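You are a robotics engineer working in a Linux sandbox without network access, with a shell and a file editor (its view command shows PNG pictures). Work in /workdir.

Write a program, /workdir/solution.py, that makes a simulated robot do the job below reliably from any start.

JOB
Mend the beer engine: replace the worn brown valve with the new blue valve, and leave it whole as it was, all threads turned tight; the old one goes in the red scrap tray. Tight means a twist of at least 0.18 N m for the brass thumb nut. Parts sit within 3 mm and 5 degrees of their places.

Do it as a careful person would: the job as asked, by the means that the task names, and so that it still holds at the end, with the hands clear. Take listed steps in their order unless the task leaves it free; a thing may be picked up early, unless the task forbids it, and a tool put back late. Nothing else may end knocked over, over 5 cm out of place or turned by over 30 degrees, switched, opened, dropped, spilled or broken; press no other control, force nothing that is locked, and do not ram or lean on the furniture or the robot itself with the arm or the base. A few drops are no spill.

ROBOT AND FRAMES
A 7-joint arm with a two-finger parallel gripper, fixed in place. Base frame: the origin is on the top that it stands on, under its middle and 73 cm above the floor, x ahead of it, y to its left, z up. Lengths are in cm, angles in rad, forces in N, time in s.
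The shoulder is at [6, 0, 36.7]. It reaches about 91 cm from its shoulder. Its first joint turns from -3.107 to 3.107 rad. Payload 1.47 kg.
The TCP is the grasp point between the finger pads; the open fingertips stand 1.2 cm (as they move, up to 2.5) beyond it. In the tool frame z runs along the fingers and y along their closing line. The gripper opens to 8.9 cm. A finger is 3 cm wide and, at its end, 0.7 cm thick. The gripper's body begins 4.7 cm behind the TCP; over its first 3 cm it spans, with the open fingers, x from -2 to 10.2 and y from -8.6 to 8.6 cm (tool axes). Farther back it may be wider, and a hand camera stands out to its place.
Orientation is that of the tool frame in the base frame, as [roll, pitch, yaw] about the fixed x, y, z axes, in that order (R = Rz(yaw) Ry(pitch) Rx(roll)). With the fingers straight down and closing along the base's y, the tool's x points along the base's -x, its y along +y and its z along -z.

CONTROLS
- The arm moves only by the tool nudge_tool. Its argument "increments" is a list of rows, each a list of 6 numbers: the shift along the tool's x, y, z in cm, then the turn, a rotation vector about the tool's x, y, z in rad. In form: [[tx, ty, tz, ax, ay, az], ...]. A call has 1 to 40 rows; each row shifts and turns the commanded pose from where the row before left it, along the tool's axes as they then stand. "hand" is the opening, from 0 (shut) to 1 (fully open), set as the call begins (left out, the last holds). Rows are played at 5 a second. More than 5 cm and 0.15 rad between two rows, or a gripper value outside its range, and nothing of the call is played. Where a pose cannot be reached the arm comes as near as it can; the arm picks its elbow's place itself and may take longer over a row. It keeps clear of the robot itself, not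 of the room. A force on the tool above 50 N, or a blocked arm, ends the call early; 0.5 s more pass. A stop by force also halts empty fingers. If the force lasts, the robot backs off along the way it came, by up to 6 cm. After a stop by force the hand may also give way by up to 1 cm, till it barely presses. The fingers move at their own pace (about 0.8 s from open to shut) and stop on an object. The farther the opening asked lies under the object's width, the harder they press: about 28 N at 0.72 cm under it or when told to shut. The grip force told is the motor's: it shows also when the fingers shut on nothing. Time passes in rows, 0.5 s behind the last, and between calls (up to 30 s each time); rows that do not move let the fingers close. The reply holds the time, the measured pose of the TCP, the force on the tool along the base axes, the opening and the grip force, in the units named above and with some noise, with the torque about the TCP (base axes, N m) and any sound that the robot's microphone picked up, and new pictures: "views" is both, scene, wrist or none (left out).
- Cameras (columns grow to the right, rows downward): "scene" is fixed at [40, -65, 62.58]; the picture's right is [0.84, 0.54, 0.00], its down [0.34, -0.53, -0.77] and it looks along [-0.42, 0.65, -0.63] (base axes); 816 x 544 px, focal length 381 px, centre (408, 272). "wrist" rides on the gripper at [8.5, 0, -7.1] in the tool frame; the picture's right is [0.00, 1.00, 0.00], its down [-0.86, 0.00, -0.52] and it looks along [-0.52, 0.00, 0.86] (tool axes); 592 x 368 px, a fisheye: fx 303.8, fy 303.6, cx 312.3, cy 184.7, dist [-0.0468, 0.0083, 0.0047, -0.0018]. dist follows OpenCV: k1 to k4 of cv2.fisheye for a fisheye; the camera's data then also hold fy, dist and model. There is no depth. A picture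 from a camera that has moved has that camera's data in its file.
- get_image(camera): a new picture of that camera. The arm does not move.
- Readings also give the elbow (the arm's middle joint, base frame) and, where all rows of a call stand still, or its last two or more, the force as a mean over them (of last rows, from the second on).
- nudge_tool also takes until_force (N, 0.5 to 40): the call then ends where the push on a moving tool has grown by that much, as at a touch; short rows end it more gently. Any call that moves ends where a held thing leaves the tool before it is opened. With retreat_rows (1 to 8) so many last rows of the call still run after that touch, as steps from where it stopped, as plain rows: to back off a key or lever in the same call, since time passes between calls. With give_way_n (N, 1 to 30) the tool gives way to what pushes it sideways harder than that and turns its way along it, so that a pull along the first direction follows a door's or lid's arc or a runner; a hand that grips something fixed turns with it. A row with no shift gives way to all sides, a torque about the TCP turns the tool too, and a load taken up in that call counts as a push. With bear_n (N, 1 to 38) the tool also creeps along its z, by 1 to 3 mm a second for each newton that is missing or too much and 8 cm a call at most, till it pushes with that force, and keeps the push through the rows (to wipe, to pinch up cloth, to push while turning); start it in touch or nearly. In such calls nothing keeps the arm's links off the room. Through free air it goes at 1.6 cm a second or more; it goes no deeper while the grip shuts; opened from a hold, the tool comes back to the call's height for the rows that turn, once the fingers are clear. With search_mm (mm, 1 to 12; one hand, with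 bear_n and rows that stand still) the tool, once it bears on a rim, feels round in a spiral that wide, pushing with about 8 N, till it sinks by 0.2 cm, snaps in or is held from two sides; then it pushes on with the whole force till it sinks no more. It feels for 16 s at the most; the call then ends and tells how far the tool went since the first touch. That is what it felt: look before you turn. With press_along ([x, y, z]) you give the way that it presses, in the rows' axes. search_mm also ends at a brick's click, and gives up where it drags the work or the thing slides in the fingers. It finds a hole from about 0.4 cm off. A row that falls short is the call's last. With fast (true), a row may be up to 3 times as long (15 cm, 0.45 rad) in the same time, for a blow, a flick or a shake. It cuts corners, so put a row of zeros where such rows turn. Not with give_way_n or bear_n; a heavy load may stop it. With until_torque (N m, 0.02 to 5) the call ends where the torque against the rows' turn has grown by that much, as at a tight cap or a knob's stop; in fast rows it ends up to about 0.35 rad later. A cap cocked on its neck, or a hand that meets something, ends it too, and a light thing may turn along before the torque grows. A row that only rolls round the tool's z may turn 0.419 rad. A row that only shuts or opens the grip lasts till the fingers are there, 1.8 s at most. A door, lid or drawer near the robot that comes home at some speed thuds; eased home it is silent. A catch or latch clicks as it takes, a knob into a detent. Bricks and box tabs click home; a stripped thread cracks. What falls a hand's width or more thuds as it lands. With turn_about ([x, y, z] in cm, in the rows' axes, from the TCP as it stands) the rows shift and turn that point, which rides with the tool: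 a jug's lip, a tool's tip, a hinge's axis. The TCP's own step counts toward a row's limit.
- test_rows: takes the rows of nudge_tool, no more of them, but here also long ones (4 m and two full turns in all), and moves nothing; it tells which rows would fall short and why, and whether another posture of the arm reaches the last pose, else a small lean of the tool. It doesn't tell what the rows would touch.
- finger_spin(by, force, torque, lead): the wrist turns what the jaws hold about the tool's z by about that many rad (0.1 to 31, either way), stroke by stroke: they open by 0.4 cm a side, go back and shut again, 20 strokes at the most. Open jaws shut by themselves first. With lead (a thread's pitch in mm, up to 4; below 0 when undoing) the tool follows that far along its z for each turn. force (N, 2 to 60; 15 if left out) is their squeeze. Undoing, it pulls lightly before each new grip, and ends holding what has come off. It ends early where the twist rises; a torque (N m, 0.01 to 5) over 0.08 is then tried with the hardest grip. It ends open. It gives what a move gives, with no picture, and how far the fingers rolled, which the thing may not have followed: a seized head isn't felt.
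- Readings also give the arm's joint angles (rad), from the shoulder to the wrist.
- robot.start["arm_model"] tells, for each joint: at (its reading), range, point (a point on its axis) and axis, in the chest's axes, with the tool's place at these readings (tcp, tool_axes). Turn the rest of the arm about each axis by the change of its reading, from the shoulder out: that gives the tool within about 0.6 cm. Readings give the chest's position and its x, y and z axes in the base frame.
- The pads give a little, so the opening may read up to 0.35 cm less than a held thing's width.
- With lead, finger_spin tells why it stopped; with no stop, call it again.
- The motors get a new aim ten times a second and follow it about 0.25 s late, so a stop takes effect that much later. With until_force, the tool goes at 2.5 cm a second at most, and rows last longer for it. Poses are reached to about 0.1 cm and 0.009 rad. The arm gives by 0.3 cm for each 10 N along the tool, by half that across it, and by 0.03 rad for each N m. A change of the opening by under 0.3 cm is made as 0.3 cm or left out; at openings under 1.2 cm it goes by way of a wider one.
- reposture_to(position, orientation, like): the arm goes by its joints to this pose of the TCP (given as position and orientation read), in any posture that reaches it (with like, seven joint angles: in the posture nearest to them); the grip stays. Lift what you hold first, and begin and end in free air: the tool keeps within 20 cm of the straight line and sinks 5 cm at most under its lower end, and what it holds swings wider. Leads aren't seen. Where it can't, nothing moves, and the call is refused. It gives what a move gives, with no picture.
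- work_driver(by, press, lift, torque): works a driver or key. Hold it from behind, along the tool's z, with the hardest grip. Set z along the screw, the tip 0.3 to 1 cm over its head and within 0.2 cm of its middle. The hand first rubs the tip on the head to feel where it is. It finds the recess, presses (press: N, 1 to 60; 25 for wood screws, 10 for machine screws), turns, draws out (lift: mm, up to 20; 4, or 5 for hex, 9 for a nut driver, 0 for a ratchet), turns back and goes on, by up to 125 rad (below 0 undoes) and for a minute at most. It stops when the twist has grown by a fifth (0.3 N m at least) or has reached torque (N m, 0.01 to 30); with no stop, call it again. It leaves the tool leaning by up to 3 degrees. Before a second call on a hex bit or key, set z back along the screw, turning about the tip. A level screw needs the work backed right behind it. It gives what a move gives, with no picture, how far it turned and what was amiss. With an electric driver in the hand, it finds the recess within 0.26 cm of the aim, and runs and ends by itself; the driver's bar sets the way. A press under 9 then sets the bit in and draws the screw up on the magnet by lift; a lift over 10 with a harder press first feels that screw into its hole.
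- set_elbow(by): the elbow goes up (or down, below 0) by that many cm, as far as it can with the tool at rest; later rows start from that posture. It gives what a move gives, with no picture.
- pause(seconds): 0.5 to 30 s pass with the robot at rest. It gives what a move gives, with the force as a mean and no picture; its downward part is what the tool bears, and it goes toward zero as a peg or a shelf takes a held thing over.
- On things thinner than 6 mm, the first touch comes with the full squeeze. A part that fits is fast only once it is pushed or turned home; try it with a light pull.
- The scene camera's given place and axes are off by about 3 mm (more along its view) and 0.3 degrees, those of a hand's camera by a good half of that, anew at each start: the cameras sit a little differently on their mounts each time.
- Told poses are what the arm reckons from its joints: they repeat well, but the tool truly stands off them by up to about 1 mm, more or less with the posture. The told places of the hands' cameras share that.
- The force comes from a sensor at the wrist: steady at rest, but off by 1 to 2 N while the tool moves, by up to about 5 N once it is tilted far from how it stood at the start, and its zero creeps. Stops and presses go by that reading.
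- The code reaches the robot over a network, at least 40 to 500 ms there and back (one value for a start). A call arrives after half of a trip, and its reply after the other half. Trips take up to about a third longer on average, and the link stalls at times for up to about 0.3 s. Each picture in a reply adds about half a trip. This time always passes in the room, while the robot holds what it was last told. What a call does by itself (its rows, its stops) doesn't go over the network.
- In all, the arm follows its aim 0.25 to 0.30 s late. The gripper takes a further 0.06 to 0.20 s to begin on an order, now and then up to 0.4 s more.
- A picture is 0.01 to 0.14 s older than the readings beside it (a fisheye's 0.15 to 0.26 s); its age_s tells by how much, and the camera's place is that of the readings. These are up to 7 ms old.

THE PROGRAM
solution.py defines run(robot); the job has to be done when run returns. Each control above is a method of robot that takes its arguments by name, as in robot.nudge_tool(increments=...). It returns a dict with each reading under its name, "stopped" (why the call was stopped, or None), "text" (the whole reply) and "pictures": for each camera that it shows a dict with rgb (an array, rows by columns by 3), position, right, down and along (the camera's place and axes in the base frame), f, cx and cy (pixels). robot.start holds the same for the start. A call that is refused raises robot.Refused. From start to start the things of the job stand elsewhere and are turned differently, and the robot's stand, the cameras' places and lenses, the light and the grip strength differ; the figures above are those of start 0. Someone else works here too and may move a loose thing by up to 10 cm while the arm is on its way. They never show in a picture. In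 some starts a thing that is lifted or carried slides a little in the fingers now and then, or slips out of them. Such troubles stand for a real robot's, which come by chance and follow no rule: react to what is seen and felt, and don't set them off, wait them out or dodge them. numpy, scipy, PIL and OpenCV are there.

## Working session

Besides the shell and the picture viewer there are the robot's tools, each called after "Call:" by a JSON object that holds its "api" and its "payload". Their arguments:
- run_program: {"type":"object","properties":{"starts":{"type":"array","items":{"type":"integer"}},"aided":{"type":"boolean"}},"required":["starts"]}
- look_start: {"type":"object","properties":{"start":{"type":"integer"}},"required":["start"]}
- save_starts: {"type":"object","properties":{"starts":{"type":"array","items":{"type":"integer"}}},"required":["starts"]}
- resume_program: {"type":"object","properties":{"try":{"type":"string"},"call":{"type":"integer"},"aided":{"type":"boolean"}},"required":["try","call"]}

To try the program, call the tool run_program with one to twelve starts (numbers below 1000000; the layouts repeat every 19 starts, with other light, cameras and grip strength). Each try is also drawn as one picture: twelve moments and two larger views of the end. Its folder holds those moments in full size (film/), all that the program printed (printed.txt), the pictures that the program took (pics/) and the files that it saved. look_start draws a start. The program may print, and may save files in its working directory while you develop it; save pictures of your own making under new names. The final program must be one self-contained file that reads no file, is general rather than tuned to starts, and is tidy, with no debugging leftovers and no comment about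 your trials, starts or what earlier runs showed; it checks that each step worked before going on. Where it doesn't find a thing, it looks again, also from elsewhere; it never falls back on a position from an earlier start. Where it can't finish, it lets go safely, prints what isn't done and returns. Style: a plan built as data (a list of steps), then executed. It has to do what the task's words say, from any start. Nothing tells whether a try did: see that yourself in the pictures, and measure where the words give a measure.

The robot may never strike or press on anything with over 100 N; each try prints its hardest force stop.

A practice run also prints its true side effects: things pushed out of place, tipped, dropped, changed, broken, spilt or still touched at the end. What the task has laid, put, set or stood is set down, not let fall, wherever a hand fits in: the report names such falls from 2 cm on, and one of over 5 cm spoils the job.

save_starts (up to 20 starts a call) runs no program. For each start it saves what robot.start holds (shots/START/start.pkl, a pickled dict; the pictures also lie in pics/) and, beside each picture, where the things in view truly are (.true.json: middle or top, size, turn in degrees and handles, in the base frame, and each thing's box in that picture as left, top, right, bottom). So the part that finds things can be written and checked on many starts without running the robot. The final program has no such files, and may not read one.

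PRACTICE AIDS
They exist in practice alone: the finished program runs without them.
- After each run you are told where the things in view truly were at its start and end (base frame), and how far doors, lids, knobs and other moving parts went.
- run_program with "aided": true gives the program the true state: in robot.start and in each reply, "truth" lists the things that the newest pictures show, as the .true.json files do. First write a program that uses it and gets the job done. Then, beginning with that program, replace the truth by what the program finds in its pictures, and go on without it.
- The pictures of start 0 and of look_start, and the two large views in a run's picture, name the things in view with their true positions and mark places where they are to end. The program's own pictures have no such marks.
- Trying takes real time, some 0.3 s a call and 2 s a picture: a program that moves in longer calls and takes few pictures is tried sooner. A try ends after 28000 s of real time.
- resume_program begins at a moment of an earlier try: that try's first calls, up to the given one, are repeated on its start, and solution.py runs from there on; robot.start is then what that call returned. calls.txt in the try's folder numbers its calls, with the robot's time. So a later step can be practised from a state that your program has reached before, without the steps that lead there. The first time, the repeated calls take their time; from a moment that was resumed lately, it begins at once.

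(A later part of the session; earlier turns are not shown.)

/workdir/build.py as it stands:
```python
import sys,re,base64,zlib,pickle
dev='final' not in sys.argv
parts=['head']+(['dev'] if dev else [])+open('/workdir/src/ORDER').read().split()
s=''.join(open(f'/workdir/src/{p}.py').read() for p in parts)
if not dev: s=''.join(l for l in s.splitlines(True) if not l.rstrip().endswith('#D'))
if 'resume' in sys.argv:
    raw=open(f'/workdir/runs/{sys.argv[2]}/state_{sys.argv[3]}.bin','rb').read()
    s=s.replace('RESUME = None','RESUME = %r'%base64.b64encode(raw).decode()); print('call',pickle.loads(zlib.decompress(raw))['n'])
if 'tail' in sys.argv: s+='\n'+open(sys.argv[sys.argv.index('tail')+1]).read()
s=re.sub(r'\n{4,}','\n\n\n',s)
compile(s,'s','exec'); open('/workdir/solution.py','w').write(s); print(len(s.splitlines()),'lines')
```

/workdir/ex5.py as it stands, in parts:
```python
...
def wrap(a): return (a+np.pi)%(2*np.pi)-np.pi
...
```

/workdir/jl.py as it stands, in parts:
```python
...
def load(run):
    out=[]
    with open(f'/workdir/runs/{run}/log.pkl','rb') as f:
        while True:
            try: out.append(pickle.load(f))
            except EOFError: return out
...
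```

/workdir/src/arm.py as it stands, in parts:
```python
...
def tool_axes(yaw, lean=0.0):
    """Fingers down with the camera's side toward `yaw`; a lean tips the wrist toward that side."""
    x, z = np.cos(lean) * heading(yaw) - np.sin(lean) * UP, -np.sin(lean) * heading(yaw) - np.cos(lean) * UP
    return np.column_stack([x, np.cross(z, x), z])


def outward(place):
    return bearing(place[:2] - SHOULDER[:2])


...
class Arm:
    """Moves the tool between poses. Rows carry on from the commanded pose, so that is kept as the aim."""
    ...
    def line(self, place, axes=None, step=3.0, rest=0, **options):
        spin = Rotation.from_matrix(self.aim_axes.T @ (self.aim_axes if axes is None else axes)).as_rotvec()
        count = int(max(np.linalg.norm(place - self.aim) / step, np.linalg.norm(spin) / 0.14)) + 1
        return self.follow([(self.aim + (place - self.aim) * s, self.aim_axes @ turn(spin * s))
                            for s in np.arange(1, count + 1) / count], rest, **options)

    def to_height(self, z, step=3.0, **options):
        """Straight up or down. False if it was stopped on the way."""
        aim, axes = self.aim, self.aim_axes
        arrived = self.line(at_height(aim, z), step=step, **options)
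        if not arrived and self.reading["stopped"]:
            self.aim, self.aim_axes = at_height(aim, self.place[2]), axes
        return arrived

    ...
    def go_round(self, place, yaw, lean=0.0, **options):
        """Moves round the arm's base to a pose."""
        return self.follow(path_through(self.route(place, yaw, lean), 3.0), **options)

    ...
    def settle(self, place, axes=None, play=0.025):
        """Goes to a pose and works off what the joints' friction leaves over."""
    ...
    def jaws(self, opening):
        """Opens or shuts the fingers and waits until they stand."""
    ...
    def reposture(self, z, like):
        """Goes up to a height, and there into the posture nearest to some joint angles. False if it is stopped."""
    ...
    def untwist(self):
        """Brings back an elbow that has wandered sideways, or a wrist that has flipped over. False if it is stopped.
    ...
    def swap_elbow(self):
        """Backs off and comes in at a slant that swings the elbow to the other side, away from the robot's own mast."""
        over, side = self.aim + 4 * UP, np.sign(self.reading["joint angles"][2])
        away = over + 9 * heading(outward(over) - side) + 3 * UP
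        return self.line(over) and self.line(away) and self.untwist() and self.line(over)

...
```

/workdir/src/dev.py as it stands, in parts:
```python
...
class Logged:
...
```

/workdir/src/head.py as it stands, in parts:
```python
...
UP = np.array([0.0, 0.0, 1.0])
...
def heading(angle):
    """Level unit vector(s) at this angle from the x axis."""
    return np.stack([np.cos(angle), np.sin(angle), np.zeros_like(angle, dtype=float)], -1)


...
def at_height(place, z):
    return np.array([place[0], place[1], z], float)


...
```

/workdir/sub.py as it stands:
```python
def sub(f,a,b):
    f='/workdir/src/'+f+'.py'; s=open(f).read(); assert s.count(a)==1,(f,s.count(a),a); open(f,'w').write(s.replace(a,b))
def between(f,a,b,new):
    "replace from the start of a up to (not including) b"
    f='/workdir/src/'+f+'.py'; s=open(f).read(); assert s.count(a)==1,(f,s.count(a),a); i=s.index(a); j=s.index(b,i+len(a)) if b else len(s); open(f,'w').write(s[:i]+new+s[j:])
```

```bash
cd /workdir && cat > exp/x301.py <<'EOF'
def run(robot):
    robot = Logged(robot); arm = Arm(robot)
    def show(tag): print(tag, np.round(arm.place, 2).tolist(), np.round(arm.reading['joint angles'], 2).tolist(), 'reach' in arm.reading['text'], arm.reading['stopped'])
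    arm.jaws(4.2); arm.to_height(34)
    p = np.array([25.4, 5.7, 0]); yaw = 0.0
    arm.go_round(np.array([36, 5.7, 34.]), 0.0)
    def enter():
        arm.line(at_height(p, arm.aim[2])); arm.to_height(15.7, 1.0, until_force=4); arm.settle(at_height(p, 15.7), tool_axes(yaw))
        arm.to_height(14.88, 0.1, until_force=4); show('  entered')
    for mode in ('slant', 'slant2', 'repos', 'elbow', 'big'):
        arm.go_round(np.array([36, 5.7, 30.]), 0.0); arm.untwist()
        arm.go_round(np.array([32, 5.7 + 4, 22]), yaw)
        arm.go_round(at_height(p, 19), yaw); show('over %s' % mode)
        enter()
        over, side = arm.aim + 4 * UP, np.sign(arm.reading["joint angles"][2])
        if mode.startswith('slant'):
            away = over + 9 * heading(outward(over) + side * (1 if mode == 'slant' else 0.5)) + 3 * UP
            arm.line(over); show('  up'); arm.line(away); show('  away'); arm.untwist(); show('  untwisted'); arm.line(over); show('  back')
        if mode == 'repos':
            j = np.array(arm.reading["joint angles"]); az = outward(arm.aim)
            straight = np.array([az, 0, 0, 0, 0, 0, wrap(az - arm.yaw)])
            m = 2 * straight + j * [-1, 1, -1, 1, -1, 1, -1]
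            m[[0, 2, 4, 6]] = straight[[0, 2, 4, 6]] + 2 * (m - straight)[[0, 2, 4, 6]]
            arm.reposture(arm.aim[2] + 7, m); show('  repos %s' % np.round(m, 2).tolist())
        if mode == 'elbow':
            arm.line(over); show('  up'); arm.reading = robot.set_elbow(by=30); show('  elbow up'); print(arm.reading['text'][:200])
            arm.reading = robot.set_elbow(by=-1); show('  elbow down'); print(arm.reading['text'][:200])
        if mode == 'big':
            arm.to_height(15.9); show('  up'); arm.to_height(14.88); show('  big')
            arm.to_height(15.9); show('  up'); arm.to_height(14.88, until_force=4); show('  big uf')
        enter()
        arm.to_height(30)
EOF
python3 build.py tail exp/x301.py
```

```text
2133 lines
```

Call:
{"api": "run_program", "payload": {"starts": [62], "aided": true}}

```text
start 62: the program ran to its end; ended at 183 s after 119 calls; force stops 0; side effects: none; picture: runs/062_start62/film.png
truly, at the start (base frame, cm): blue valve middle [50.7, -2.3, 1.2], turned -97.0 degrees; clear barrel middle [30.0, 5.7, 6.2], turned 0.0 degrees; piston middle [30.0, 5.7, 8.7], turned 0.0 degrees; top plate middle [30.0, 5.7, 11.4], turned 0.0 degrees; brass thumb nut middle [25.4, 5.7, 12.1], turned 0.0 degrees; brass thumb nut middle [34.6, 5.7, 12.1], turned 0.0 degrees; scrap tray top [55.3, 9.7, 0.4], turned -17.0 degrees; leaflet middle [35.2, 27.9, 13.3], turned 1.0 degrees
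truly, at the end (base frame, cm): blue valve middle [50.7, -2.3, 1.2], turned -97.0 degrees; clear barrel middle [30.0, 5.7, 6.2], turned 0.0 degrees; piston middle [30.0, 5.7, 8.7], turned 0.0 degrees; top plate middle [30.0, 5.7, 11.4], turned 0.0 degrees; brass thumb nut middle [25.4, 5.7, 12.1], turned 0.0 degrees; brass thumb nut middle [34.6, 5.7, 12.1], turned 0.0 degrees; scrap tray top [55.3, 9.7, 0.4], turned -17.0 degrees; leaflet middle [35.2, 27.9, 13.3], turned 1.0 degrees; red scrap tray middle [55.3, 9.7, 1.4], turned -17.0 degrees

over slant2 [25.39, 5.73, 18.96] [0.24, -0.84, 0.07, 3.13, 0.07, 0.86, 0.24] False None
  entered [25.38, 5.73, 15.11] [0.04, -0.68, 0.42, 3.16, 0.43, 0.66, 0.03] False None
  up [25.36, 5.71, 19.15] [0.02, -0.89, 0.38, 3.11, 0.37, 0.91, 0.04] False None
  away [31.79, 12.09, 22.05] [-0.03, -0.54, 0.51, 2.82, 0.34, 0.84, 0.18] False None
  untwisted [31.75, 12.09, 22.75] [0.47, -0.51, -0.03, 2.82, -0.02, 0.83, 0.46] False None
  back [25.36, 5.72, 18.88] [0.35, -0.85, -0.1, 3.13, -0.1, 0.86, 0.35] False None
  entered [25.42, 5.7, 14.85] [0.53, -0.66, -0.41, 3.16, -0.43, 0.64, 0.55] False None
over repos [25.35, 5.77, 18.95] [0.24, -0.84, 0.07, 3.12, 0.07, 0.86, 0.24] False None
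  entered [25.46, 5.76, 15.19] [0.06, -0.68, 0.4, 3.16, 0.41, 0.65, 0.05] False None
  repos [0.74, -0.68, -0.8, 3.16, -0.81, 0.65, 0.76] [25.41, 5.69, 21.9] [0.76, -1.04, -0.57, 3.04, -0.55, 1.13, 0.7] False None
  entered [25.37, 5.67, 14.87] [0.73, -0.73, -0.73, 3.14, -0.72, 0.73, 0.73] False None
over elbow [25.38, 5.71, 18.95] [0.31, -0.85, -0.03, 3.13, -0.03, 0.86, 0.31] False None
  entered [25.4, 5.72, 14.89] [0.49, -0.64, -0.35, 3.16, -0.35, 0.63, 0.5] False None
  up [25.35, 5.69, 18.93] [0.5, -0.86, -0.31, 3.12, -0.3, 0.89, 0.49] False None
  elbow up [25.41, 5.67, 18.83] [0.4, -0.83, -0.17, 3.12, -0.16, 0.86, 0.39] True None
clock: 135.9
position: [25.41, 5.67, 18.83]
orientation: [3.141, 0.007, 0.0]
wrist_force: [-0.1, 0.1, 0.0]
ft_torque: [0.0, -0.01, -0.03]
width: 4.16
grasp_force: 0.0
joint angles: [0.398, -0.834, -0.
  elbow down [25.41, 5.71, 18.84] [0.54, -0.86, -0.37, 3.11, -0.35, 0.89, 0.52] False None
clock: 137.2
position: [25.41, 5.71, 18.84]
orientation: [3.141, 0.007, 0.0]
wrist_force: [-0.5, -0.2, -0.2]
ft_torque: [0.03, -0.06, -0.02]
width: 4.16
grasp_force: 0.0
joint angles: [0.541, -0.859, 
  entered [25.35, 5.74, 14.96] [0.54, -0.66, -0.44, 3.16, -0.43, 0.65, 0.53] False None
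over big [25.42, 5.73, 18.95] [0.24, -0.84, 0.06, 3.12, 0.06, 0.86, 0.25] False None
  entered [25.39, 5.69, 15.32] [0.04, -0.69, 0.42, 3.16, 0.43, 0.68, 0.03] False None
  up [25.37, 5.68, 16.35] [0.03, -0.75, 0.41, 3.15, 0.41, 0.74, 0.03] False None
  big [25.36, 5.72, 15.36] [0.04, -0.69, 0.42, 3.16, 0.43, 0.68, 0.03] False None
  up [25.35, 5.69, 16.33] [0.03, -0.75, 0.41, 3.15, 0.41, 0.74, 0.03] False None
  big uf [25.38, 5.73, 15.34] [0.04, -0.69, 0.42, 3.16, 0.43, 0.68, 0.03] False None
  entered [25.43, 5.7, 14.92] [0.03, -0.65, 0.42, 3.16, 0.43, 0.65, 0.03] False None
```

```bash
cd /workdir && head -8 runs/062_start62/printed.txt; python3 - <<'EOF'
from sub import *
sub('arm', 'heading(outward(over) - side)', 'heading(outward(over) + side)')
EOF
cat > exp/x301.py <<'EOF'
def run(robot):
    robot = Logged(robot); arm = Arm(robot)
    def show(tag): print(tag, np.round(arm.place[2], 2), np.round(arm.reading['joint angles'][2], 2), 'reach' in arm.reading['text'], arm.reading['stopped'])
    arm.jaws(4.2); arm.to_height(34)
    p = np.array([25.4, 5.7, 0]); yaw = 0.0
    arm.go_round(np.array([36, 5.7, 34.]), 0.0)
    for side in (1, 0.5, -1, 0, 2):
        arm.go_round(np.array([36, 5.7, 30.]), 0.0); arm.untwist()
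        arm.go_round(np.array([32, 5.7 + 4 * side, 22]), yaw)
        arm.go_round(at_height(p, 19), yaw); show('over %s' % side)
        for k in range(3):
            arm.line(at_height(p, arm.aim[2])); arm.to_height(15.7, 1.0, until_force=4); arm.settle(at_height(p, 15.7), tool_axes(yaw))
            arm.to_height(14.88, 0.1, until_force=4); show('  entered')
            if arm.place[2] < 15.0: break
            print(arm.swap_elbow()); show('  swapped')
        arm.to_height(30)
EOF
python3 build.py tail exp/x301.py
```

```text
over slant [25.34, 5.71, 18.92] [0.24, -0.85, 0.07, 3.13, 0.07, 0.86, 0.24] False None
  entered [25.44, 5.67, 15.33] [0.05, -0.69, 0.4, 3.16, 0.41, 0.67, 0.03] False None
  up [25.34, 5.66, 19.4] [0.03, -0.9, 0.36, 3.11, 0.35, 0.92, 0.04] False None
  away [27.88, 14.44, 22.32] [0.08, -0.68, 0.55, 2.88, 0.43, 0.92, 0.25] False None
  untwisted [27.96, 14.31, 23.1] [0.54, -0.62, 0.04, 2.88, 0.04, 0.88, 0.55] False None
  back [25.36, 5.65, 18.81] [0.35, -0.84, -0.1, 3.13, -0.09, 0.86, 0.34] False None
  entered [25.43, 5.7, 14.89] [0.56, -0.66, -0.46, 3.16, -0.46, 0.65, 0.57] False None
over slant2 [25.39, 5.73, 18.96] [0.24, -0.84, 0.07, 3.13, 0.07, 0.86, 0.24] False None
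2117 lines
```

Call:
{"api": "run_program", "payload": {"starts": [62], "aided": true}}

```text
start 62: the program ran to its end; ended at 164 s after 104 calls; force stops 0; side effects: none; picture: runs/063_start62/film.png
truly, at the start (base frame, cm): blue valve middle [50.7, -2.3, 1.2], turned -97.0 degrees; clear barrel middle [30.0, 5.7, 6.2], turned 0.0 degrees; piston middle [30.0, 5.7, 8.7], turned 0.0 degrees; top plate middle [30.0, 5.7, 11.4], turned 0.0 degrees; brass thumb nut middle [25.4, 5.7, 12.1], turned 0.0 degrees; brass thumb nut middle [34.6, 5.7, 12.1], turned 0.0 degrees; scrap tray top [55.3, 9.7, 0.4], turned -17.0 degrees; leaflet middle [35.2, 27.9, 13.3], turned 1.0 degrees
truly, at the end (base frame, cm): blue valve middle [50.7, -2.3, 1.2], turned -97.0 degrees; clear barrel middle [30.0, 5.7, 6.2], turned 0.0 degrees; piston middle [30.0, 5.7, 8.7], turned 0.0 degrees; top plate middle [30.0, 5.7, 11.4], turned 0.0 degrees; brass thumb nut middle [25.4, 5.7, 12.1], turned 0.0 degrees; brass thumb nut middle [34.6, 5.7, 12.1], turned 0.0 degrees; scrap tray top [55.3, 9.7, 0.4], turned -17.0 degrees; leaflet middle [35.2, 27.9, 13.3], turned 1.0 degrees; red scrap tray middle [55.3, 9.7, 1.4], turned -17.0 degrees
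over 1 18.95 0.07 False None
  entered 15.06 0.4 False None
True
  swapped 18.88 -0.09 False None
  entered 14.88 -0.44 False None
over 0.5 18.95 0.06 False None
  entered 15.4 0.39 False None
True
  swapped 18.88 -0.09 False None
  entered 14.92 -0.38 False None
over -1 18.98 0.05 False None
  entered 15.29 0.42 False None
True
  swapped 18.8 -0.09 False None
  entered 14.87 -0.43 False None
over 0 18.98 0.05 False None
  entered 15.12 0.41 False None
True
  swapped 18.84 -0.1 False None
  entered 14.84 -0.44 False None
over 2 18.95 0.07 False None
  entered 14.91 0.38 False None
```

```bash
cd /workdir; cat jl.py lg.py; ls runs/053_start81 | head -20; grep -n "==" runs/053_start81/log.txt | cut -c1-80
```

```text
import pickle,sys,numpy as np
def load(run):
    out=[]
    with open(f'/workdir/runs/{run}/log.pkl','rb') as f:
        while True:
            try: out.append(pickle.load(f))
            except EOFError: return out
def show(r):
    k=r['call'][1]
    print(r['n'],r['call'][0][:5],len(k.get('increments',[])),{a:round(b,2) for a,b in k.items() if a not in('increments','orientation','position','like','camera')},r['position'],np.round(r['orientation'],2).tolist(),'q',np.round(r['joint angles'],2).tolist(),'F',r['wrist_force'],'w',r['width'],(r['stopped'] or '')[:90])
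if __name__=='__main__':
    for r in load(sys.argv[1]):
        if int(sys.argv[2])<=r['n']<=int(sys.argv[3]) and 'position' in r: show(r)
import sys,pickle,numpy as np
def load(run):
    L=[]
    with open(f'/workdir/runs/{run}/log.pkl','rb') as f:
        while True:
            try: L.append(pickle.load(f))
            except EOFError: break
    return L
if __name__=='__main__':
    L=load(sys.argv[1]); a,b=int(sys.argv[2]),int(sys.argv[3]); nm=sys.argv[4] if len(sys.argv)>4 else None
    for d in L:
        if a<=d['n']<=b:
            name,k=d['call']; inc=np.array(k.get('increments',[[0]*6]))
            o={x:(round(y,2) if isinstance(y,float) else y) for x,y in k.items() if x!='increments'}
            print(d['n'],name[:5],len(inc),np.round(inc.sum(0),2).tolist(),o,'->',d.get('clock'),d.get('position'),np.round(d.get('orientation',[0]),3).tolist(),'F',d.get('wrist_force'),d.get('mean force',''),'T',d.get('ft_torque'),'w',d.get('width'),d.get('grasp_force'),(d.get('stopped') or '')[:60])
            if nm=='text': print(d['text'])
            elif nm: print('    ',[(t['centre'],t.get('tilt')) for t in d.get('truth',[]) if nm in t['name']])
calls.txt
film.png
log.pkl
log.txt
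printed.txt
solution.py
state_0.bin
state_1.bin
state_10.bin
state_11.bin
state_12.bin
state_13.bin
state_14.bin
state_15.bin
state_16.bin
state_17.bin
state_18.bin
state_2.bin
state_3.bin
state_4.bin
1:0 0s == 0 find_engine
3:2 5s == 1 measure_engine
8:23 43s == 2 survey_bench
12:25 47s == 3 unscrew near nut
40:145 267s == 4 unscrew far nut
60:215 402s == 5 remove top plate
69:246 453s == 6 remove piston
78:279 502s == 7 remove barrel
87:313 547s == 8 scrap old valve
97:355 608s == 9 fit_valve new valve
108:402 684s == 10 fit_barrel barrel
118:447 744s == 11 fit_piston piston
130:495 812s == 12 fit_plate top plate
142:552 897s == 13 run_on far nut
161:663 1079s == 14 run_on near nut
180:775 1260s == 15 tighten near nut
196:822 1319s == 16 tighten far nut
227:879 1386s == 17 tighten near nut
251:936 1454s == 18 withdraw
```

```bash
cd /workdir && cat > t34.py <<'EOF'
import sys,numpy as np
from jl import load
for run,a,b in [(sys.argv[1],int(sys.argv[2]),int(sys.argv[3]))]:
    for r in load(run):
        if a<=r['n']<=b and 'position' in r:
            k=r['call'][1]; inc=np.array(k.get('increments',[[0]*6])).sum(0)
            print(r['n'],r['call'][0][:4],'dz %.2f roll %.1f'%(-inc[2],inc[5]),'uf' if 'until_force' in k else '',r['position'],'q3 %.2f'%r['joint angles'][2],'Fz',r['wrist_force'][2],(r['stopped'] or '')[:20])
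EOF
python3 t34.py 053_start81 26 48; echo; python3 t34.py 053_start81 880 900; sed -n 12,40p runs/053_start81/log.txt | cut -c1-170
```

```text
26 nudg dz -13.00 roll 0.0  [25.34, 5.78, 18.94] q3 0.04 Fz 0.0 
27 nudg dz -0.00 roll 0.0  [25.38, 5.78, 18.96] q3 0.04 Fz 0.0 
28 nudg dz -1.60 roll 0.0 uf [25.38, 5.71, 17.44] q3 0.04 Fz -0.2 
29 nudg dz -0.00 roll 0.0  [25.37, 5.71, 17.43] q3 0.04 Fz -0.3 
31 nudg dz -0.00 roll 0.0  [25.37, 5.71, 17.43] q3 0.04 Fz -0.1 
32 nudg dz -3.32 roll 0.0 uf [25.35, 5.73, 14.11] q3 -1.13 Fz -0.1 
33 nudg dz -0.00 roll 0.0  [25.37, 5.74, 14.13] q3 -1.13 Fz 0.1 
34 nudg dz -0.05 roll -0.0  [25.46, 5.71, 14.0] q3 -1.14 Fz -0.2 
35 nudg dz 0.08 roll -0.0  [25.35, 5.64, 14.09] q3 -1.13 Fz 0.1 
36 nudg dz -0.01 roll -0.0  [25.49, 5.72, 14.11] q3 -1.13 Fz 0.3 
37 nudg dz -0.03 roll 0.0  [25.34, 5.72, 14.09] q3 -1.13 Fz 0.0 
39 nudg dz -0.00 roll 0.0  [25.36, 5.71, 14.09] q3 -1.13 Fz -0.4 
40 nudg dz -0.01 roll -0.0  [25.39, 5.7, 14.09] q3 -1.14 Fz 0.1 
41 nudg dz -0.01 roll -0.0  [25.38, 5.7, 14.08] q3 -1.14 Fz 0.5 
42 nudg dz -0.00 roll -0.0  [25.36, 5.71, 14.08] q3 -1.13 Fz 0.1 
43 nudg dz -0.00 roll -0.0  [25.52, 5.71, 14.09] q3 -1.13 Fz -0.1 
44 nudg dz -0.00 roll 0.0  [25.51, 5.71, 14.08] q3 -1.13 Fz -0.2 
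45 nudg dz -0.00 roll 2.0  [25.4, 5.7, 14.02] q3 -0.83 Fz 0.0 
46 nudg dz -0.00 roll 0.0  [25.4, 5.71, 14.03] q3 -0.83 Fz -0.2 
47 nudg dz -0.00 roll -0.6  [25.39, 5.72, 14.04] q3 -0.92 Fz 1.2 
48 nudg dz 0.07 roll -4.0  [25.41, 5.7, 14.08] q3 -1.33 Fz 0.0 

880 nudg dz 1.60 roll 0.0  [34.57, 5.67, 19.04] q3 -1.20 Fz -0.4 
881 nudg dz 10.53 roll 0.0  [34.56, 5.66, 29.55] q3 -0.88 Fz -0.9 
882 repo dz 0.00 roll 0.0  [34.63, 5.72, 29.52] q3 -0.21 Fz -0.4 
883 nudg dz -10.53 roll 1.4  [25.4, 5.66, 18.99] q3 0.14 Fz -0.7 
884 nudg dz -0.00 roll 0.0  [25.41, 5.67, 19.01] q3 0.14 Fz -0.9 
885 nudg dz -1.60 roll 0.0 uf [25.39, 5.66, 17.41] q3 0.15 Fz -0.4 
886 nudg dz -0.00 roll 0.0  [25.39, 5.65, 17.42] q3 0.15 Fz -0.4 
887 nudg dz -0.02 roll -0.0  [25.43, 5.79, 17.38] q3 0.16 Fz -0.6 
888 nudg dz 0.02 roll -0.0  [25.41, 5.69, 17.36] q3 0.15 Fz -0.8 
889 nudg dz 0.04 roll 0.0  [25.4, 5.67, 17.45] q3 0.15 Fz -0.6 
890 nudg dz -0.05 roll -0.0  [25.36, 5.68, 17.32] q3 0.15 Fz -0.7 
892 nudg dz -0.00 roll 0.0  [25.38, 5.68, 17.34] q3 0.15 Fz -0.6 
893 nudg dz -3.32 roll 0.0 uf [25.35, 5.65, 14.01] q3 -0.59 Fz -0.7 
894 nudg dz -0.00 roll 0.0  [25.37, 5.66, 14.03] q3 -0.59 Fz -0.8 
895 nudg dz 0.05 roll -0.0  [25.36, 5.67, 14.16] q3 -0.58 Fz -0.7 
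896 nudg dz -0.08 roll 0.0  [25.39, 5.67, 14.05] q3 -0.59 Fz -0.8 
897 nudg dz 0.03 roll -0.0  [25.38, 5.66, 14.04] q3 -0.60 Fz -0.9 
899 nudg dz -0.00 roll 0.0  [25.38, 5.66, 14.04] q3 -0.60 Fz -0.7 
900 nudg dz 0.04 roll -0.0  [25.37, 5.66, 14.07] q3 -0.59 Fz -0.9 
25 47s == 3 unscrew near nut
30 57s see near nut [25.40 5.70 11.40 0.001 0.00 0.00] 0.82 moved [0.03 0.003] T(-0.00 -0.00 z11.4 t0 y0.0)
38 67s see near nut [25.36 5.72 11.40 0.001 0.00 0.00] 0.79 moved [-0.04 0.016] T(0.04 -0.02 z11.4 t0 y0.0)
48 82s stroke 0 -0.02 [25.41 5.70 14.08] 2.76 T(-0.00 -0.00 z11.5 t0 y-98.0)
52 92s stroke 1 0.02 [25.40 5.71 14.18] 2.71 T(-0.00 -0.00 z11.5 t0 y166.0)
56 101s stroke 2 0.02 [25.41 5.68 14.25] 2.71 T(-0.00 -0.00 z11.6 t0 y70.0)
60 110s stroke 3 -0.03 [25.39 5.71 14.32] 2.76 T(-0.00 -0.00 z11.7 t0 y-26.0)
64 120s stroke 4 -0.03 [25.36 5.71 14.39] 2.81 T(-0.00 -0.00 z11.8 t0 y-122.0)
68 129s stroke 5 -0.01 [25.39 5.70 14.48] 2.76 T(-0.00 -0.00 z11.8 t0 y140.0)
72 138s stroke 6 -0.01 [25.43 5.71 14.52] 2.69 T(-0.00 -0.00 z11.9 t0 y44.0)
76 148s stroke 7 -0.02 [25.39 5.71 14.60] 2.76 T(-0.00 -0.00 z12.0 t0 y-52.0)
77 150s tug True 0.00 [-1.00 0.50 -0.20]
82 160s stroke 8 0.00 [25.46 5.68 14.68] 2.81 T(-0.00 -0.00 z12.0 t0 y-149.0)
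83 163s tug False 0.49 [0.47 0.48 -0.71]
84 163s hold near nut [0.010 -0.00 2.62] -0.00 seen [-0.08 0.02 2.75] w 2.81 H[0.012 -0.02 2.67]t0
86 166s TROUBLE the near nut slipped out of the fingers
99 190s guess near nut 0.82 [25.35 5.71 11.91 -0.000 0.011 0.006] T(0.05 -0.00 z12.0 t0 y-148.0)
111 211s checked ((0.83 [25.39 5.70 12.00 2.79 -0.006 -0.014])) T(0.02 -0.01 z12.0 t0 y-148.0)
117 222s see near nut [25.38 5.69 12.00 2.79 0.00 0.00] 0.84 moved [0.000 -0.020] T(0.02 0.01 z12.0 t0 y-148.0)
121 226s see near nut [25.36 5.67 12.00 2.79 0.00 0.00] 0.88 moved [-0.017 -0.015] T(0.04 0.03 z12.0 t0 y-148.0)
131 243s stroke 0 0.02 [25.38 5.68 14.82] 2.81 T(0.02 0.01 z12.1 t0 y92.0)
132 246s tug False 0.49 [0.32 0.28 -0.94]
133 246s hold near nut [-0.05 -0.00 2.76] -0.00 seen [-0.10 0.016 2.79] w 2.81 H[0.03 -0.06 2.71]t0
136 248s track near nut slid [-0.010 0.011 -0.004] 0.92 H[-0.018 -0.04 2.66]t0
136 248s park near nut [4.20 -11.90 0.00] 0.00 4 0.80
136 248s carry 21 [16.24 16.40 16.40 13.40 13.40 10.34 7.34]
141 261s track near nut slid [-0.05 -0.009 0.007] 0.83 H[0.03 0.06 2.67]t0
143 265s down near nut [34.21 -6.12 -0.09 0.007 -0.002 0.002] False [0.10 0.20 -0.10] T(0.09 0.02 z0.0 t0 y-52.0)
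145 267s == 4 unscrew far nut
```

```bash
cd /workdir && python3 build.py
```

```text
2100 lines
```

Call:
{"api": "run_program", "payload": {"starts": [437,83,436,439,413,456,467,410,51,472,404,28], "aided": true}}

```text
start 437: the program ran to its end; ended at 1570 s after 1039 calls; force stops 0; side effects: none; picture: runs/064_start437/film.png
truly, at the start (base frame, cm): blue valve middle [4.4, -20.5, 1.2], turned -26.0 degrees; clear barrel middle [5.7, -35.0, 6.2], turned -90.0 degrees; piston middle [5.7, -35.0, 8.7], turned -90.0 degrees; top plate middle [5.7, -35.0, 11.4], turned -90.0 degrees; brass thumb nut middle [5.7, -30.4, 12.1], turned -90.0 degrees; brass thumb nut middle [5.7, -39.6, 12.1], turned -90.0 degrees; scrap tray top [4.9, -52.2, 0.4], turned -2.0 degrees; leaflet middle [29.4, -42.2, 13.3], turned -88.0 degrees
truly, at the end (base frame, cm): clear barrel middle [5.8, -35.0, 6.2], turned -90.0 degrees; piston middle [5.8, -35.0, 8.7], turned -90.0 degrees; top plate middle [5.7, -35.0, 11.4], turned -90.0 degrees; brass thumb nut middle [5.7, -30.4, 12.2], turned -32.0 degrees; brass thumb nut middle [5.7, -39.6, 12.2], turned -9.0 degrees; worn brown valve middle [5.0, -52.5, 1.6], turned -108.0 degrees; scrap tray top [4.9, -52.2, 0.4], turned -2.0 degrees; leaflet middle [29.4, -42.2, 13.3], turned -88.0 degrees; red scrap tray middle [4.9, -52.2, 1.4], turned -2.0 degrees
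Trying again: the new valve slipped out of the fingers.
The beer engine is mended.

start 83: the program ran to its end; ended at 1514 s after 1017 calls; force stops 0; side effects: none; picture: runs/064_start83/film.png
truly, at the start (base frame, cm): blue valve middle [48.0, -1.6, 1.2], turned 95.0 degrees; clear barrel middle [35.0, 5.7, 6.2], turned 0.0 degrees; piston middle [35.0, 5.7, 8.7], turned 0.0 degrees; top plate middle [35.0, 5.7, 11.4], turned 0.0 degrees; brass thumb nut middle [30.4, 5.7, 12.1], turned 0.0 degrees; brass thumb nut middle [39.6, 5.7, 12.1], turned 0.0 degrees; scrap tray top [57.2, 0.4, 0.4], turned 96.0 degrees; leaflet middle [43.1, 23.7, 13.3], turned -2.0 degrees; red scrap tray middle [57.2, 0.4, 1.4], turned 96.0 degrees
truly, at the end (base frame, cm): clear barrel middle [35.1, 5.7, 6.2], turned 0.0 degrees; piston middle [35.0, 5.6, 8.7], turned 1.0 degrees; top plate middle [35.0, 5.6, 11.4], turned 0.0 degrees; brass thumb nut middle [30.4, 5.7, 12.2], turned 44.0 degrees; brass thumb nut middle [39.6, 5.7, 12.2], turned 67.0 degrees; worn brown valve middle [57.5, 0.6, 1.6], turned -7.0 degrees; scrap tray top [57.2, 0.4, 0.4], turned 96.0 degrees; leaflet middle [43.1, 23.7, 13.3], turned -2.0 degrees; red scrap tray middle [57.2, 0.4, 1.4], turned 96.0 degrees
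The beer engine is mended.

start 436: the program ran to its end; ended at 1349 s after 925 calls; force stops 0; side effects: none; picture: runs/064_start436/film.png
truly, at the start (base frame, cm): blue valve middle [39.8, -28.0, 1.2], turned -70.0 degrees; clear barrel middle [21.7, -20.7, 6.2], turned -45.0 degrees; piston middle [21.7, -20.7, 8.7], turned -45.0 degrees; top plate middle [21.7, -20.7, 11.4], turned -45.0 degrees; brass thumb nut middle [18.5, -17.5, 12.1], turned -45.0 degrees; brass thumb nut middle [25.0, -24.0, 12.1], turned -45.0 degrees; scrap tray top [35.6, -39.4, 0.4], turned 83.0 degrees; leaflet middle [42.5, -8.1, 13.3], turned -44.0 degrees
truly, at the end (base frame, cm): clear barrel middle [21.7, -20.6, 6.2], turned -16.0 degrees; piston middle [21.7, -20.6, 8.7], turned -45.0 degrees; top plate middle [21.7, -20.7, 11.4], turned -45.0 degrees; brass thumb nut middle [18.5, -17.5, 12.2], turned 27.0 degrees; brass thumb nut middle [25.0, -24.0, 12.2], turned 85.0 degrees; worn brown valve middle [35.5, -39.3, 1.6], turned -21.0 degrees; scrap tray top [35.6, -39.4, 0.4], turned 83.0 degrees; leaflet middle [42.5, -8.1, 13.3], turned -44.0 degrees; red scrap tray middle [35.6, -39.4, 1.4], turned 83.0 degrees
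The beer engine is mended.

start 439: the program ran to its end; ended at 1391 s after 948 calls; force stops 0; side effects: none; picture: runs/064_start439/film.png
truly, at the start (base frame, cm): blue valve middle [38.4, -16.0, 1.2], turned -164.0 degrees; clear barrel middle [28.8, -20.7, 6.2], turned -45.0 degrees; piston middle [28.8, -20.7, 8.7], turned -45.0 degrees; top plate middle [28.8, -20.7, 11.4], turned -45.0 degrees; brass thumb nut middle [25.5, -17.5, 12.1], turned -45.0 degrees; brass thumb nut middle [32.0, -24.0, 12.1], turned -45.0 degrees; scrap tray top [51.1, -38.0, 0.4], turned -45.0 degrees; leaflet middle [41.4, 0.0, 13.3], turned -45.0 degrees
truly, at the end (base frame, cm): clear barrel middle [28.8, -20.8, 6.2], turned -41.0 degrees; piston middle [28.8, -20.8, 8.7], turned -31.0 degrees; top plate middle [28.8, -20.8, 11.4], turned -45.0 degrees; brass thumb nut middle [25.5, -17.5, 12.2], turned 11.0 degrees; brass thumb nut middle [32.0, -24.0, 12.2], turned 30.0 degrees; worn brown valve middle [51.3, -38.3, 1.6], turned -59.0 degrees; scrap tray top [51.1, -38.0, 0.4], turned -45.0 degrees; leaflet middle [41.4, 0.0, 13.3], turned -45.0 degrees; red scrap tray middle [51.1, -38.0, 1.4], turned -45.0 degrees
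The beer engine is mended.

start 413: the program ran to its end; ended at 1469 s after 1006 calls; force stops 0; side effects: none; picture: runs/064_start413/film.png
truly, at the start (base frame, cm): blue valve middle [32.1, -35.6, 1.2], turned 45.0 degrees; clear barrel middle [28.8, -20.7, 6.2], turned -45.0 degrees; piston middle [28.8, -20.7, 8.7], turned -45.0 degrees; top plate middle [28.8, -20.7, 11.4], turned -45.0 degrees; brass thumb nut middle [25.5, -17.5, 12.1], turned -45.0 degrees; brass thumb nut middle [32.0, -24.0, 12.1], turned -45.0 degrees; scrap tray top [51.1, -38.0, 0.4], turned -45.0 degrees; leaflet middle [45.7, -4.5, 13.3], turned -41.0 degrees; red scrap tray middle [51.1, -38.0, 1.4], turned -45.0 degrees
truly, at the end (base frame, cm): clear barrel middle [28.9, -20.7, 6.2], turned -45.0 degrees; piston middle [28.9, -20.6, 8.7], turned -44.0 degrees; top plate middle [28.9, -20.7, 11.4], turned -45.0 degrees; brass thumb nut middle [25.5, -17.5, 12.2], turned 13.0 degrees; brass thumb nut middle [32.0, -24.0, 12.2], turned 37.0 degrees; worn brown valve middle [51.1, -38.1, 1.6], turned -58.0 degrees; scrap tray top [51.1, -38.0, 0.4], turned -45.0 degrees; leaflet middle [45.7, -4.5, 13.3], turned -41.0 degrees; red scrap tray middle [51.1, -38.0, 1.4], turned -45.0 degrees
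The beer engine is mended.

start 456: the program ran to its end; ended at 1361 s after 951 calls; force stops 0; side effects: none; picture: runs/064_start456/film.png
truly, at the start (base frame, cm): blue valve middle [4.4, -20.5, 1.2], turned -26.0 degrees; clear barrel middle [5.7, -35.0, 6.2], turned -90.0 degrees; piston middle [5.7, -35.0, 8.7], turned -90.0 degrees; top plate middle [5.7, -35.0, 11.4], turned -90.0 degrees; brass thumb nut middle [5.7, -30.4, 12.1], turned -90.0 degrees; brass thumb nut middle [5.7, -39.6, 12.1], turned -90.0 degrees; scrap tray top [4.9, -52.2, 0.4], turned -2.0 degrees; leaflet middle [29.4, -42.2, 13.3], turned -88.0 degrees
truly, at the end (base frame, cm): clear barrel middle [5.7, -35.1, 6.2], turned -90.0 degrees; piston middle [5.6, -35.1, 8.7], turned -90.0 degrees; top plate middle [5.7, -35.1, 11.4], turned -90.0 degrees; brass thumb nut middle [5.7, -30.4, 12.2], turned 161.0 degrees; brass thumb nut middle [5.7, -39.6, 12.2], turned -15.0 degrees; worn brown valve middle [4.9, -52.3, 1.6], turned -106.0 degrees; scrap tray top [4.9, -52.2, 0.4], turned -2.0 degrees; leaflet middle [29.4, -42.2, 13.3], turned -88.0 degrees; red scrap tray middle [4.9, -52.2, 1.4], turned -2.0 degrees
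The beer engine is mended.

start 467: the program ran to its end; ended at 1384 s after 887 calls; force stops 0; side effects: none; picture: runs/064_start467/film.png
truly, at the start (base frame, cm): blue valve middle [26.9, 36.6, 1.2], turned 77.0 degrees; clear barrel middle [20.7, 21.7, 6.2], turned 45.0 degrees; piston middle [20.7, 21.7, 8.7], turned 45.0 degrees; top plate middle [20.7, 21.7, 11.4], turned 45.0 degrees; brass thumb nut middle [17.5, 18.5, 12.1], turned 45.0 degrees; brass thumb nut middle [24.0, 25.0, 12.1], turned 45.0 degrees; scrap tray top [38.0, 44.0, 0.4], turned 45.0 degrees; leaflet middle [8.5, 42.6, 13.3], turned 44.0 degrees; red scrap tray middle [38.0, 44.0, 1.4], turned 45.0 degrees
truly, at the end (base frame, cm): clear barrel middle [20.7, 21.7, 6.2], turned 45.0 degrees; piston middle [20.6, 21.7, 8.7], turned 45.0 degrees; top plate middle [20.7, 21.7, 11.4], turned 45.0 degrees; brass thumb nut middle [17.5, 18.5, 12.2], turned 97.0 degrees; brass thumb nut middle [24.0, 25.0, 12.2], turned 121.0 degrees; worn brown valve middle [38.1, 44.0, 1.6], turned 31.0 degrees; scrap tray top [38.0, 44.0, 0.4], turned 45.0 degrees; leaflet middle [8.5, 42.6, 13.3], turned 44.0 degrees; red scrap tray middle [38.0, 44.0, 1.4], turned 45.0 degrees
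The beer engine is mended.

start 410: the program ran to its end; ended at 1773 s after 1037 calls; force stops 0; side effects: none; picture: runs/064_start410/film.png
truly, at the start (base frame, cm): blue valve middle [26.9, 36.6, 1.2], turned 77.0 degrees; clear barrel middle [20.7, 21.7, 6.2], turned 45.0 degrees; piston middle [20.7, 21.7, 8.7], turned 45.0 degrees; top plate middle [20.7, 21.7, 11.4], turned 45.0 degrees; brass thumb nut middle [17.5, 18.5, 12.1], turned 45.0 degrees; brass thumb nut middle [24.0, 25.0, 12.1], turned 45.0 degrees; scrap tray top [38.0, 44.0, 0.4], turned 45.0 degrees; leaflet middle [8.5, 42.6, 13.3], turned 44.0 degrees
truly, at the end (base frame, cm): clear barrel middle [20.8, 21.7, 6.2], turned 45.0 degrees; piston middle [20.8, 21.7, 8.7], turned 45.0 degrees; top plate middle [20.7, 21.7, 11.4], turned 45.0 degrees; brass thumb nut middle [17.5, 18.5, 12.2], turned 96.0 degrees; brass thumb nut middle [24.0, 25.0, 12.2], turned 124.0 degrees; worn brown valve middle [38.3, 44.0, 1.6], turned 33.0 degrees; scrap tray top [38.0, 44.0, 0.4], turned 45.0 degrees; leaflet middle [8.5, 42.6, 13.3], turned 44.0 degrees; red scrap tray middle [38.0, 44.0, 1.4], turned 45.0 degrees
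Trying again: the far nut slipped out of the fingers.
Trying again: the old valve slipped out of the fingers.
The beer engine is mended.

start 51: the program ran to its end; ended at 1366 s after 950 calls; force stops 0; side effects: none; picture: runs/064_start51/film.png
truly, at the start (base frame, cm): blue valve middle [15.3, 36.4, 1.2], turned 161.0 degrees; clear barrel middle [20.7, 28.8, 6.2], turned 45.0 degrees; piston middle [20.7, 28.8, 8.7], turned 45.0 degrees; top plate middle [20.7, 28.8, 11.4], turned 45.0 degrees; brass thumb nut middle [17.5, 25.5, 12.1], turned 45.0 degrees; brass thumb nut middle [24.0, 32.0, 12.1], turned 45.0 degrees; scrap tray top [38.0, 51.1, 0.4], turned 45.0 degrees
truly, at the end (base frame, cm): clear barrel middle [20.8, 28.7, 6.2], turned 45.0 degrees; piston middle [20.8, 28.7, 8.7], turned 45.0 degrees; top plate middle [20.7, 28.8, 11.4], turned 45.0 degrees; brass thumb nut middle [17.5, 25.5, 12.2], turned 86.0 degrees; brass thumb nut middle [24.0, 32.0, 12.2], turned 112.0 degrees; worn brown valve middle [38.4, 51.3, 1.6], turned 31.0 degrees; scrap tray top [38.0, 51.1, 0.4], turned 45.0 degrees; leaflet middle [3.1, 43.2, 13.3], turned 46.0 degrees; red scrap tray middle [38.0, 51.1, 1.4], turned 45.0 degrees
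The beer engine is mended.

start 472: the program ran to its end; ended at 1412 s after 914 calls; force stops 0; side effects: none; picture: runs/064_start472/film.png
truly, at the start (base frame, cm): blue valve middle [33.6, 35.1, 1.2], turned 108.0 degrees; clear barrel middle [20.7, 28.8, 6.2], turned 45.0 degrees; piston middle [20.7, 28.8, 8.7], turned 45.0 degrees; top plate middle [20.7, 28.8, 11.4], turned 45.0 degrees; brass thumb nut middle [17.5, 25.5, 12.1], turned 45.0 degrees; brass thumb nut middle [24.0, 32.0, 12.1], turned 45.0 degrees; scrap tray top [38.7, 46.5, 0.4], turned -106.0 degrees; leaflet middle [5.2, 43.8, 13.3], turned 49.0 degrees
truly, at the end (base frame, cm): clear barrel middle [20.7, 28.8, 6.2], turned 45.0 degrees; piston middle [20.7, 28.8, 8.7], turned 74.0 degrees; top plate middle [20.8, 28.8, 11.4], turned 45.0 degrees; brass thumb nut middle [17.5, 25.5, 12.2], turned 83.0 degrees; brass thumb nut middle [24.0, 32.0, 12.2], turned 74.0 degrees; worn brown valve middle [38.8, 47.0, 1.6], turned 15.0 degrees; scrap tray top [38.7, 46.5, 0.4], turned -106.0 degrees; leaflet middle [5.2, 43.8, 13.3], turned 49.0 degrees; red scrap tray middle [38.7, 46.5, 1.4], turned -106.0 degrees
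The beer engine is mended.

start 404: the program ran to its end; ended at 1527 s after 881 calls; force stops 0; side effects: none; picture: runs/064_start404/film.png
truly, at the start (base frame, cm): blue valve middle [50.7, -2.3, 1.2], turned -97.0 degrees; clear barrel middle [30.0, 5.7, 6.2], turned 0.0 degrees; piston middle [30.0, 5.7, 8.7], turned 0.0 degrees; top plate middle [30.0, 5.7, 11.4], turned 0.0 degrees; brass thumb nut middle [25.4, 5.7, 12.1], turned 0.0 degrees; brass thumb nut middle [34.6, 5.7, 12.1], turned 0.0 degrees; scrap tray top [55.3, 9.7, 0.4], turned -17.0 degrees
truly, at the end (base frame, cm): clear barrel middle [30.1, 5.7, 6.2], turned -49.0 degrees; piston middle [30.1, 5.7, 8.7], turned 0.0 degrees; top plate middle [30.0, 5.7, 11.4], turned 0.0 degrees; brass thumb nut middle [25.4, 5.7, 12.2], turned 91.0 degrees; brass thumb nut middle [34.6, 5.7, 12.2], turned 28.0 degrees; worn brown valve middle [55.3, 9.9, 1.6], turned -31.0 degrees; scrap tray top [55.3, 9.7, 0.4], turned -17.0 degrees; leaflet middle [35.2, 27.9, 13.3], turned 1.0 degrees; red scrap tray middle [55.3, 9.7, 1.4], turned -17.0 degrees
The beer engine is mended.

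start 28: the program ran to its end; ended at 1319 s after 916 calls; force stops 0; side effects: none; picture: runs/064_start28/film.png
truly, at the start (base frame, cm): blue valve middle [27.0, 42.4, 1.2], turned -175.0 degrees; clear barrel middle [20.7, 28.8, 6.2], turned 45.0 degrees; piston middle [20.7, 28.8, 8.7], turned 45.0 degrees; top plate middle [20.7, 28.8, 11.4], turned 45.0 degrees; brass thumb nut middle [17.5, 25.5, 12.1], turned 45.0 degrees; brass thumb nut middle [24.0, 32.0, 12.1], turned 45.0 degrees; scrap tray top [36.1, 49.2, 0.4], turned -156.0 degrees; red scrap tray middle [36.1, 49.2, 1.4], turned -156.0 degrees
truly, at the end (base frame, cm): clear barrel middle [20.8, 28.7, 6.2], turned 45.0 degrees; piston middle [20.8, 28.7, 8.7], turned 45.0 degrees; top plate middle [20.7, 28.8, 11.4], turned 45.0 degrees; brass thumb nut middle [17.5, 25.5, 12.2], turned 86.0 degrees; brass thumb nut middle [24.0, 32.0, 12.2], turned -167.0 degrees; worn brown valve middle [36.5, 49.3, 1.6], turned 10.0 degrees; scrap tray top [36.1, 49.2, 0.4], turned -156.0 degrees; leaflet middle [8.4, 50.6, 13.3], turned 42.0 degrees; red scrap tray middle [36.1, 49.2, 1.4], turned -156.0 degrees
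The beer engine is mended.
```

```bash
cd /workdir; for d in runs/064_*; do echo $d $(grep -E " firm " $d/log.txt | awk '{print $6"/"$7}') "| proud" $(grep " pressed " $d/log.txt | awk '{print $4":"$5}') "| enters" $(grep -c " enter " $d/log.txt) "swap" $(grep -c " swap " $d/log.txt) "guess" $(grep -c " guess " $d/log.txt) "on" $(grep -c " on [0-9]" $d/log.txt); done
```

```text
runs/064_start28 0.28/16 0.29/36 0.28/22 | proud 34:-0.10 | enters 8 swap 0 guess 0 on 16
runs/064_start404 0.32/17 0.30/38 0.28/14 | proud 34:-0.04 | enters 7 swap 0 guess 1 on 16
runs/064_start410 0.29/22 0.30/34 0.28/28 | proud 34:-0.09 | enters 13 swap 0 guess 2 on 16
runs/064_start413 0.32/39 0.29/35 0.33/21 | proud 34:-0.12 | enters 18 swap 0 guess 0 on 16
runs/064_start436 0.30/43 0.30/37 0.28/21 | proud 34:-0.18 | enters 9 swap 0 guess 0 on 16
runs/064_start437 0.29/25 0.31/61 0.29/20 | proud 34:-0.09 | enters 9 swap 0 guess 2 on 16
runs/064_start439 0.28/40 0.28/38 0.30/21 | proud 34:-0.10 | enters 14 swap 0 guess 0 on 16
runs/064_start456 0.31/20 0.29/34 0.29/27 | proud 34:-0.10 | enters 11 swap 0 guess 0 on 16
runs/064_start467 0.28/21 0.29/27 0.29/27 | proud 34:-0.05 | enters 7 swap 0 guess 0 on 16
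runs/064_start472 0.28/17 0.29/38 0.28/10 | proud 34:-0.05 | enters 12 swap 0 guess 0 on 16
runs/064_start51 0.29/40 0.30/38 0.31/22 | proud 34:-0.10 | enters 10 swap 0 guess 0 on 16
runs/064_start83 0.30/26 0.31/46 0.30/19 | proud 34:-0.13 | enters 22 swap 0 guess 0 on 16
```

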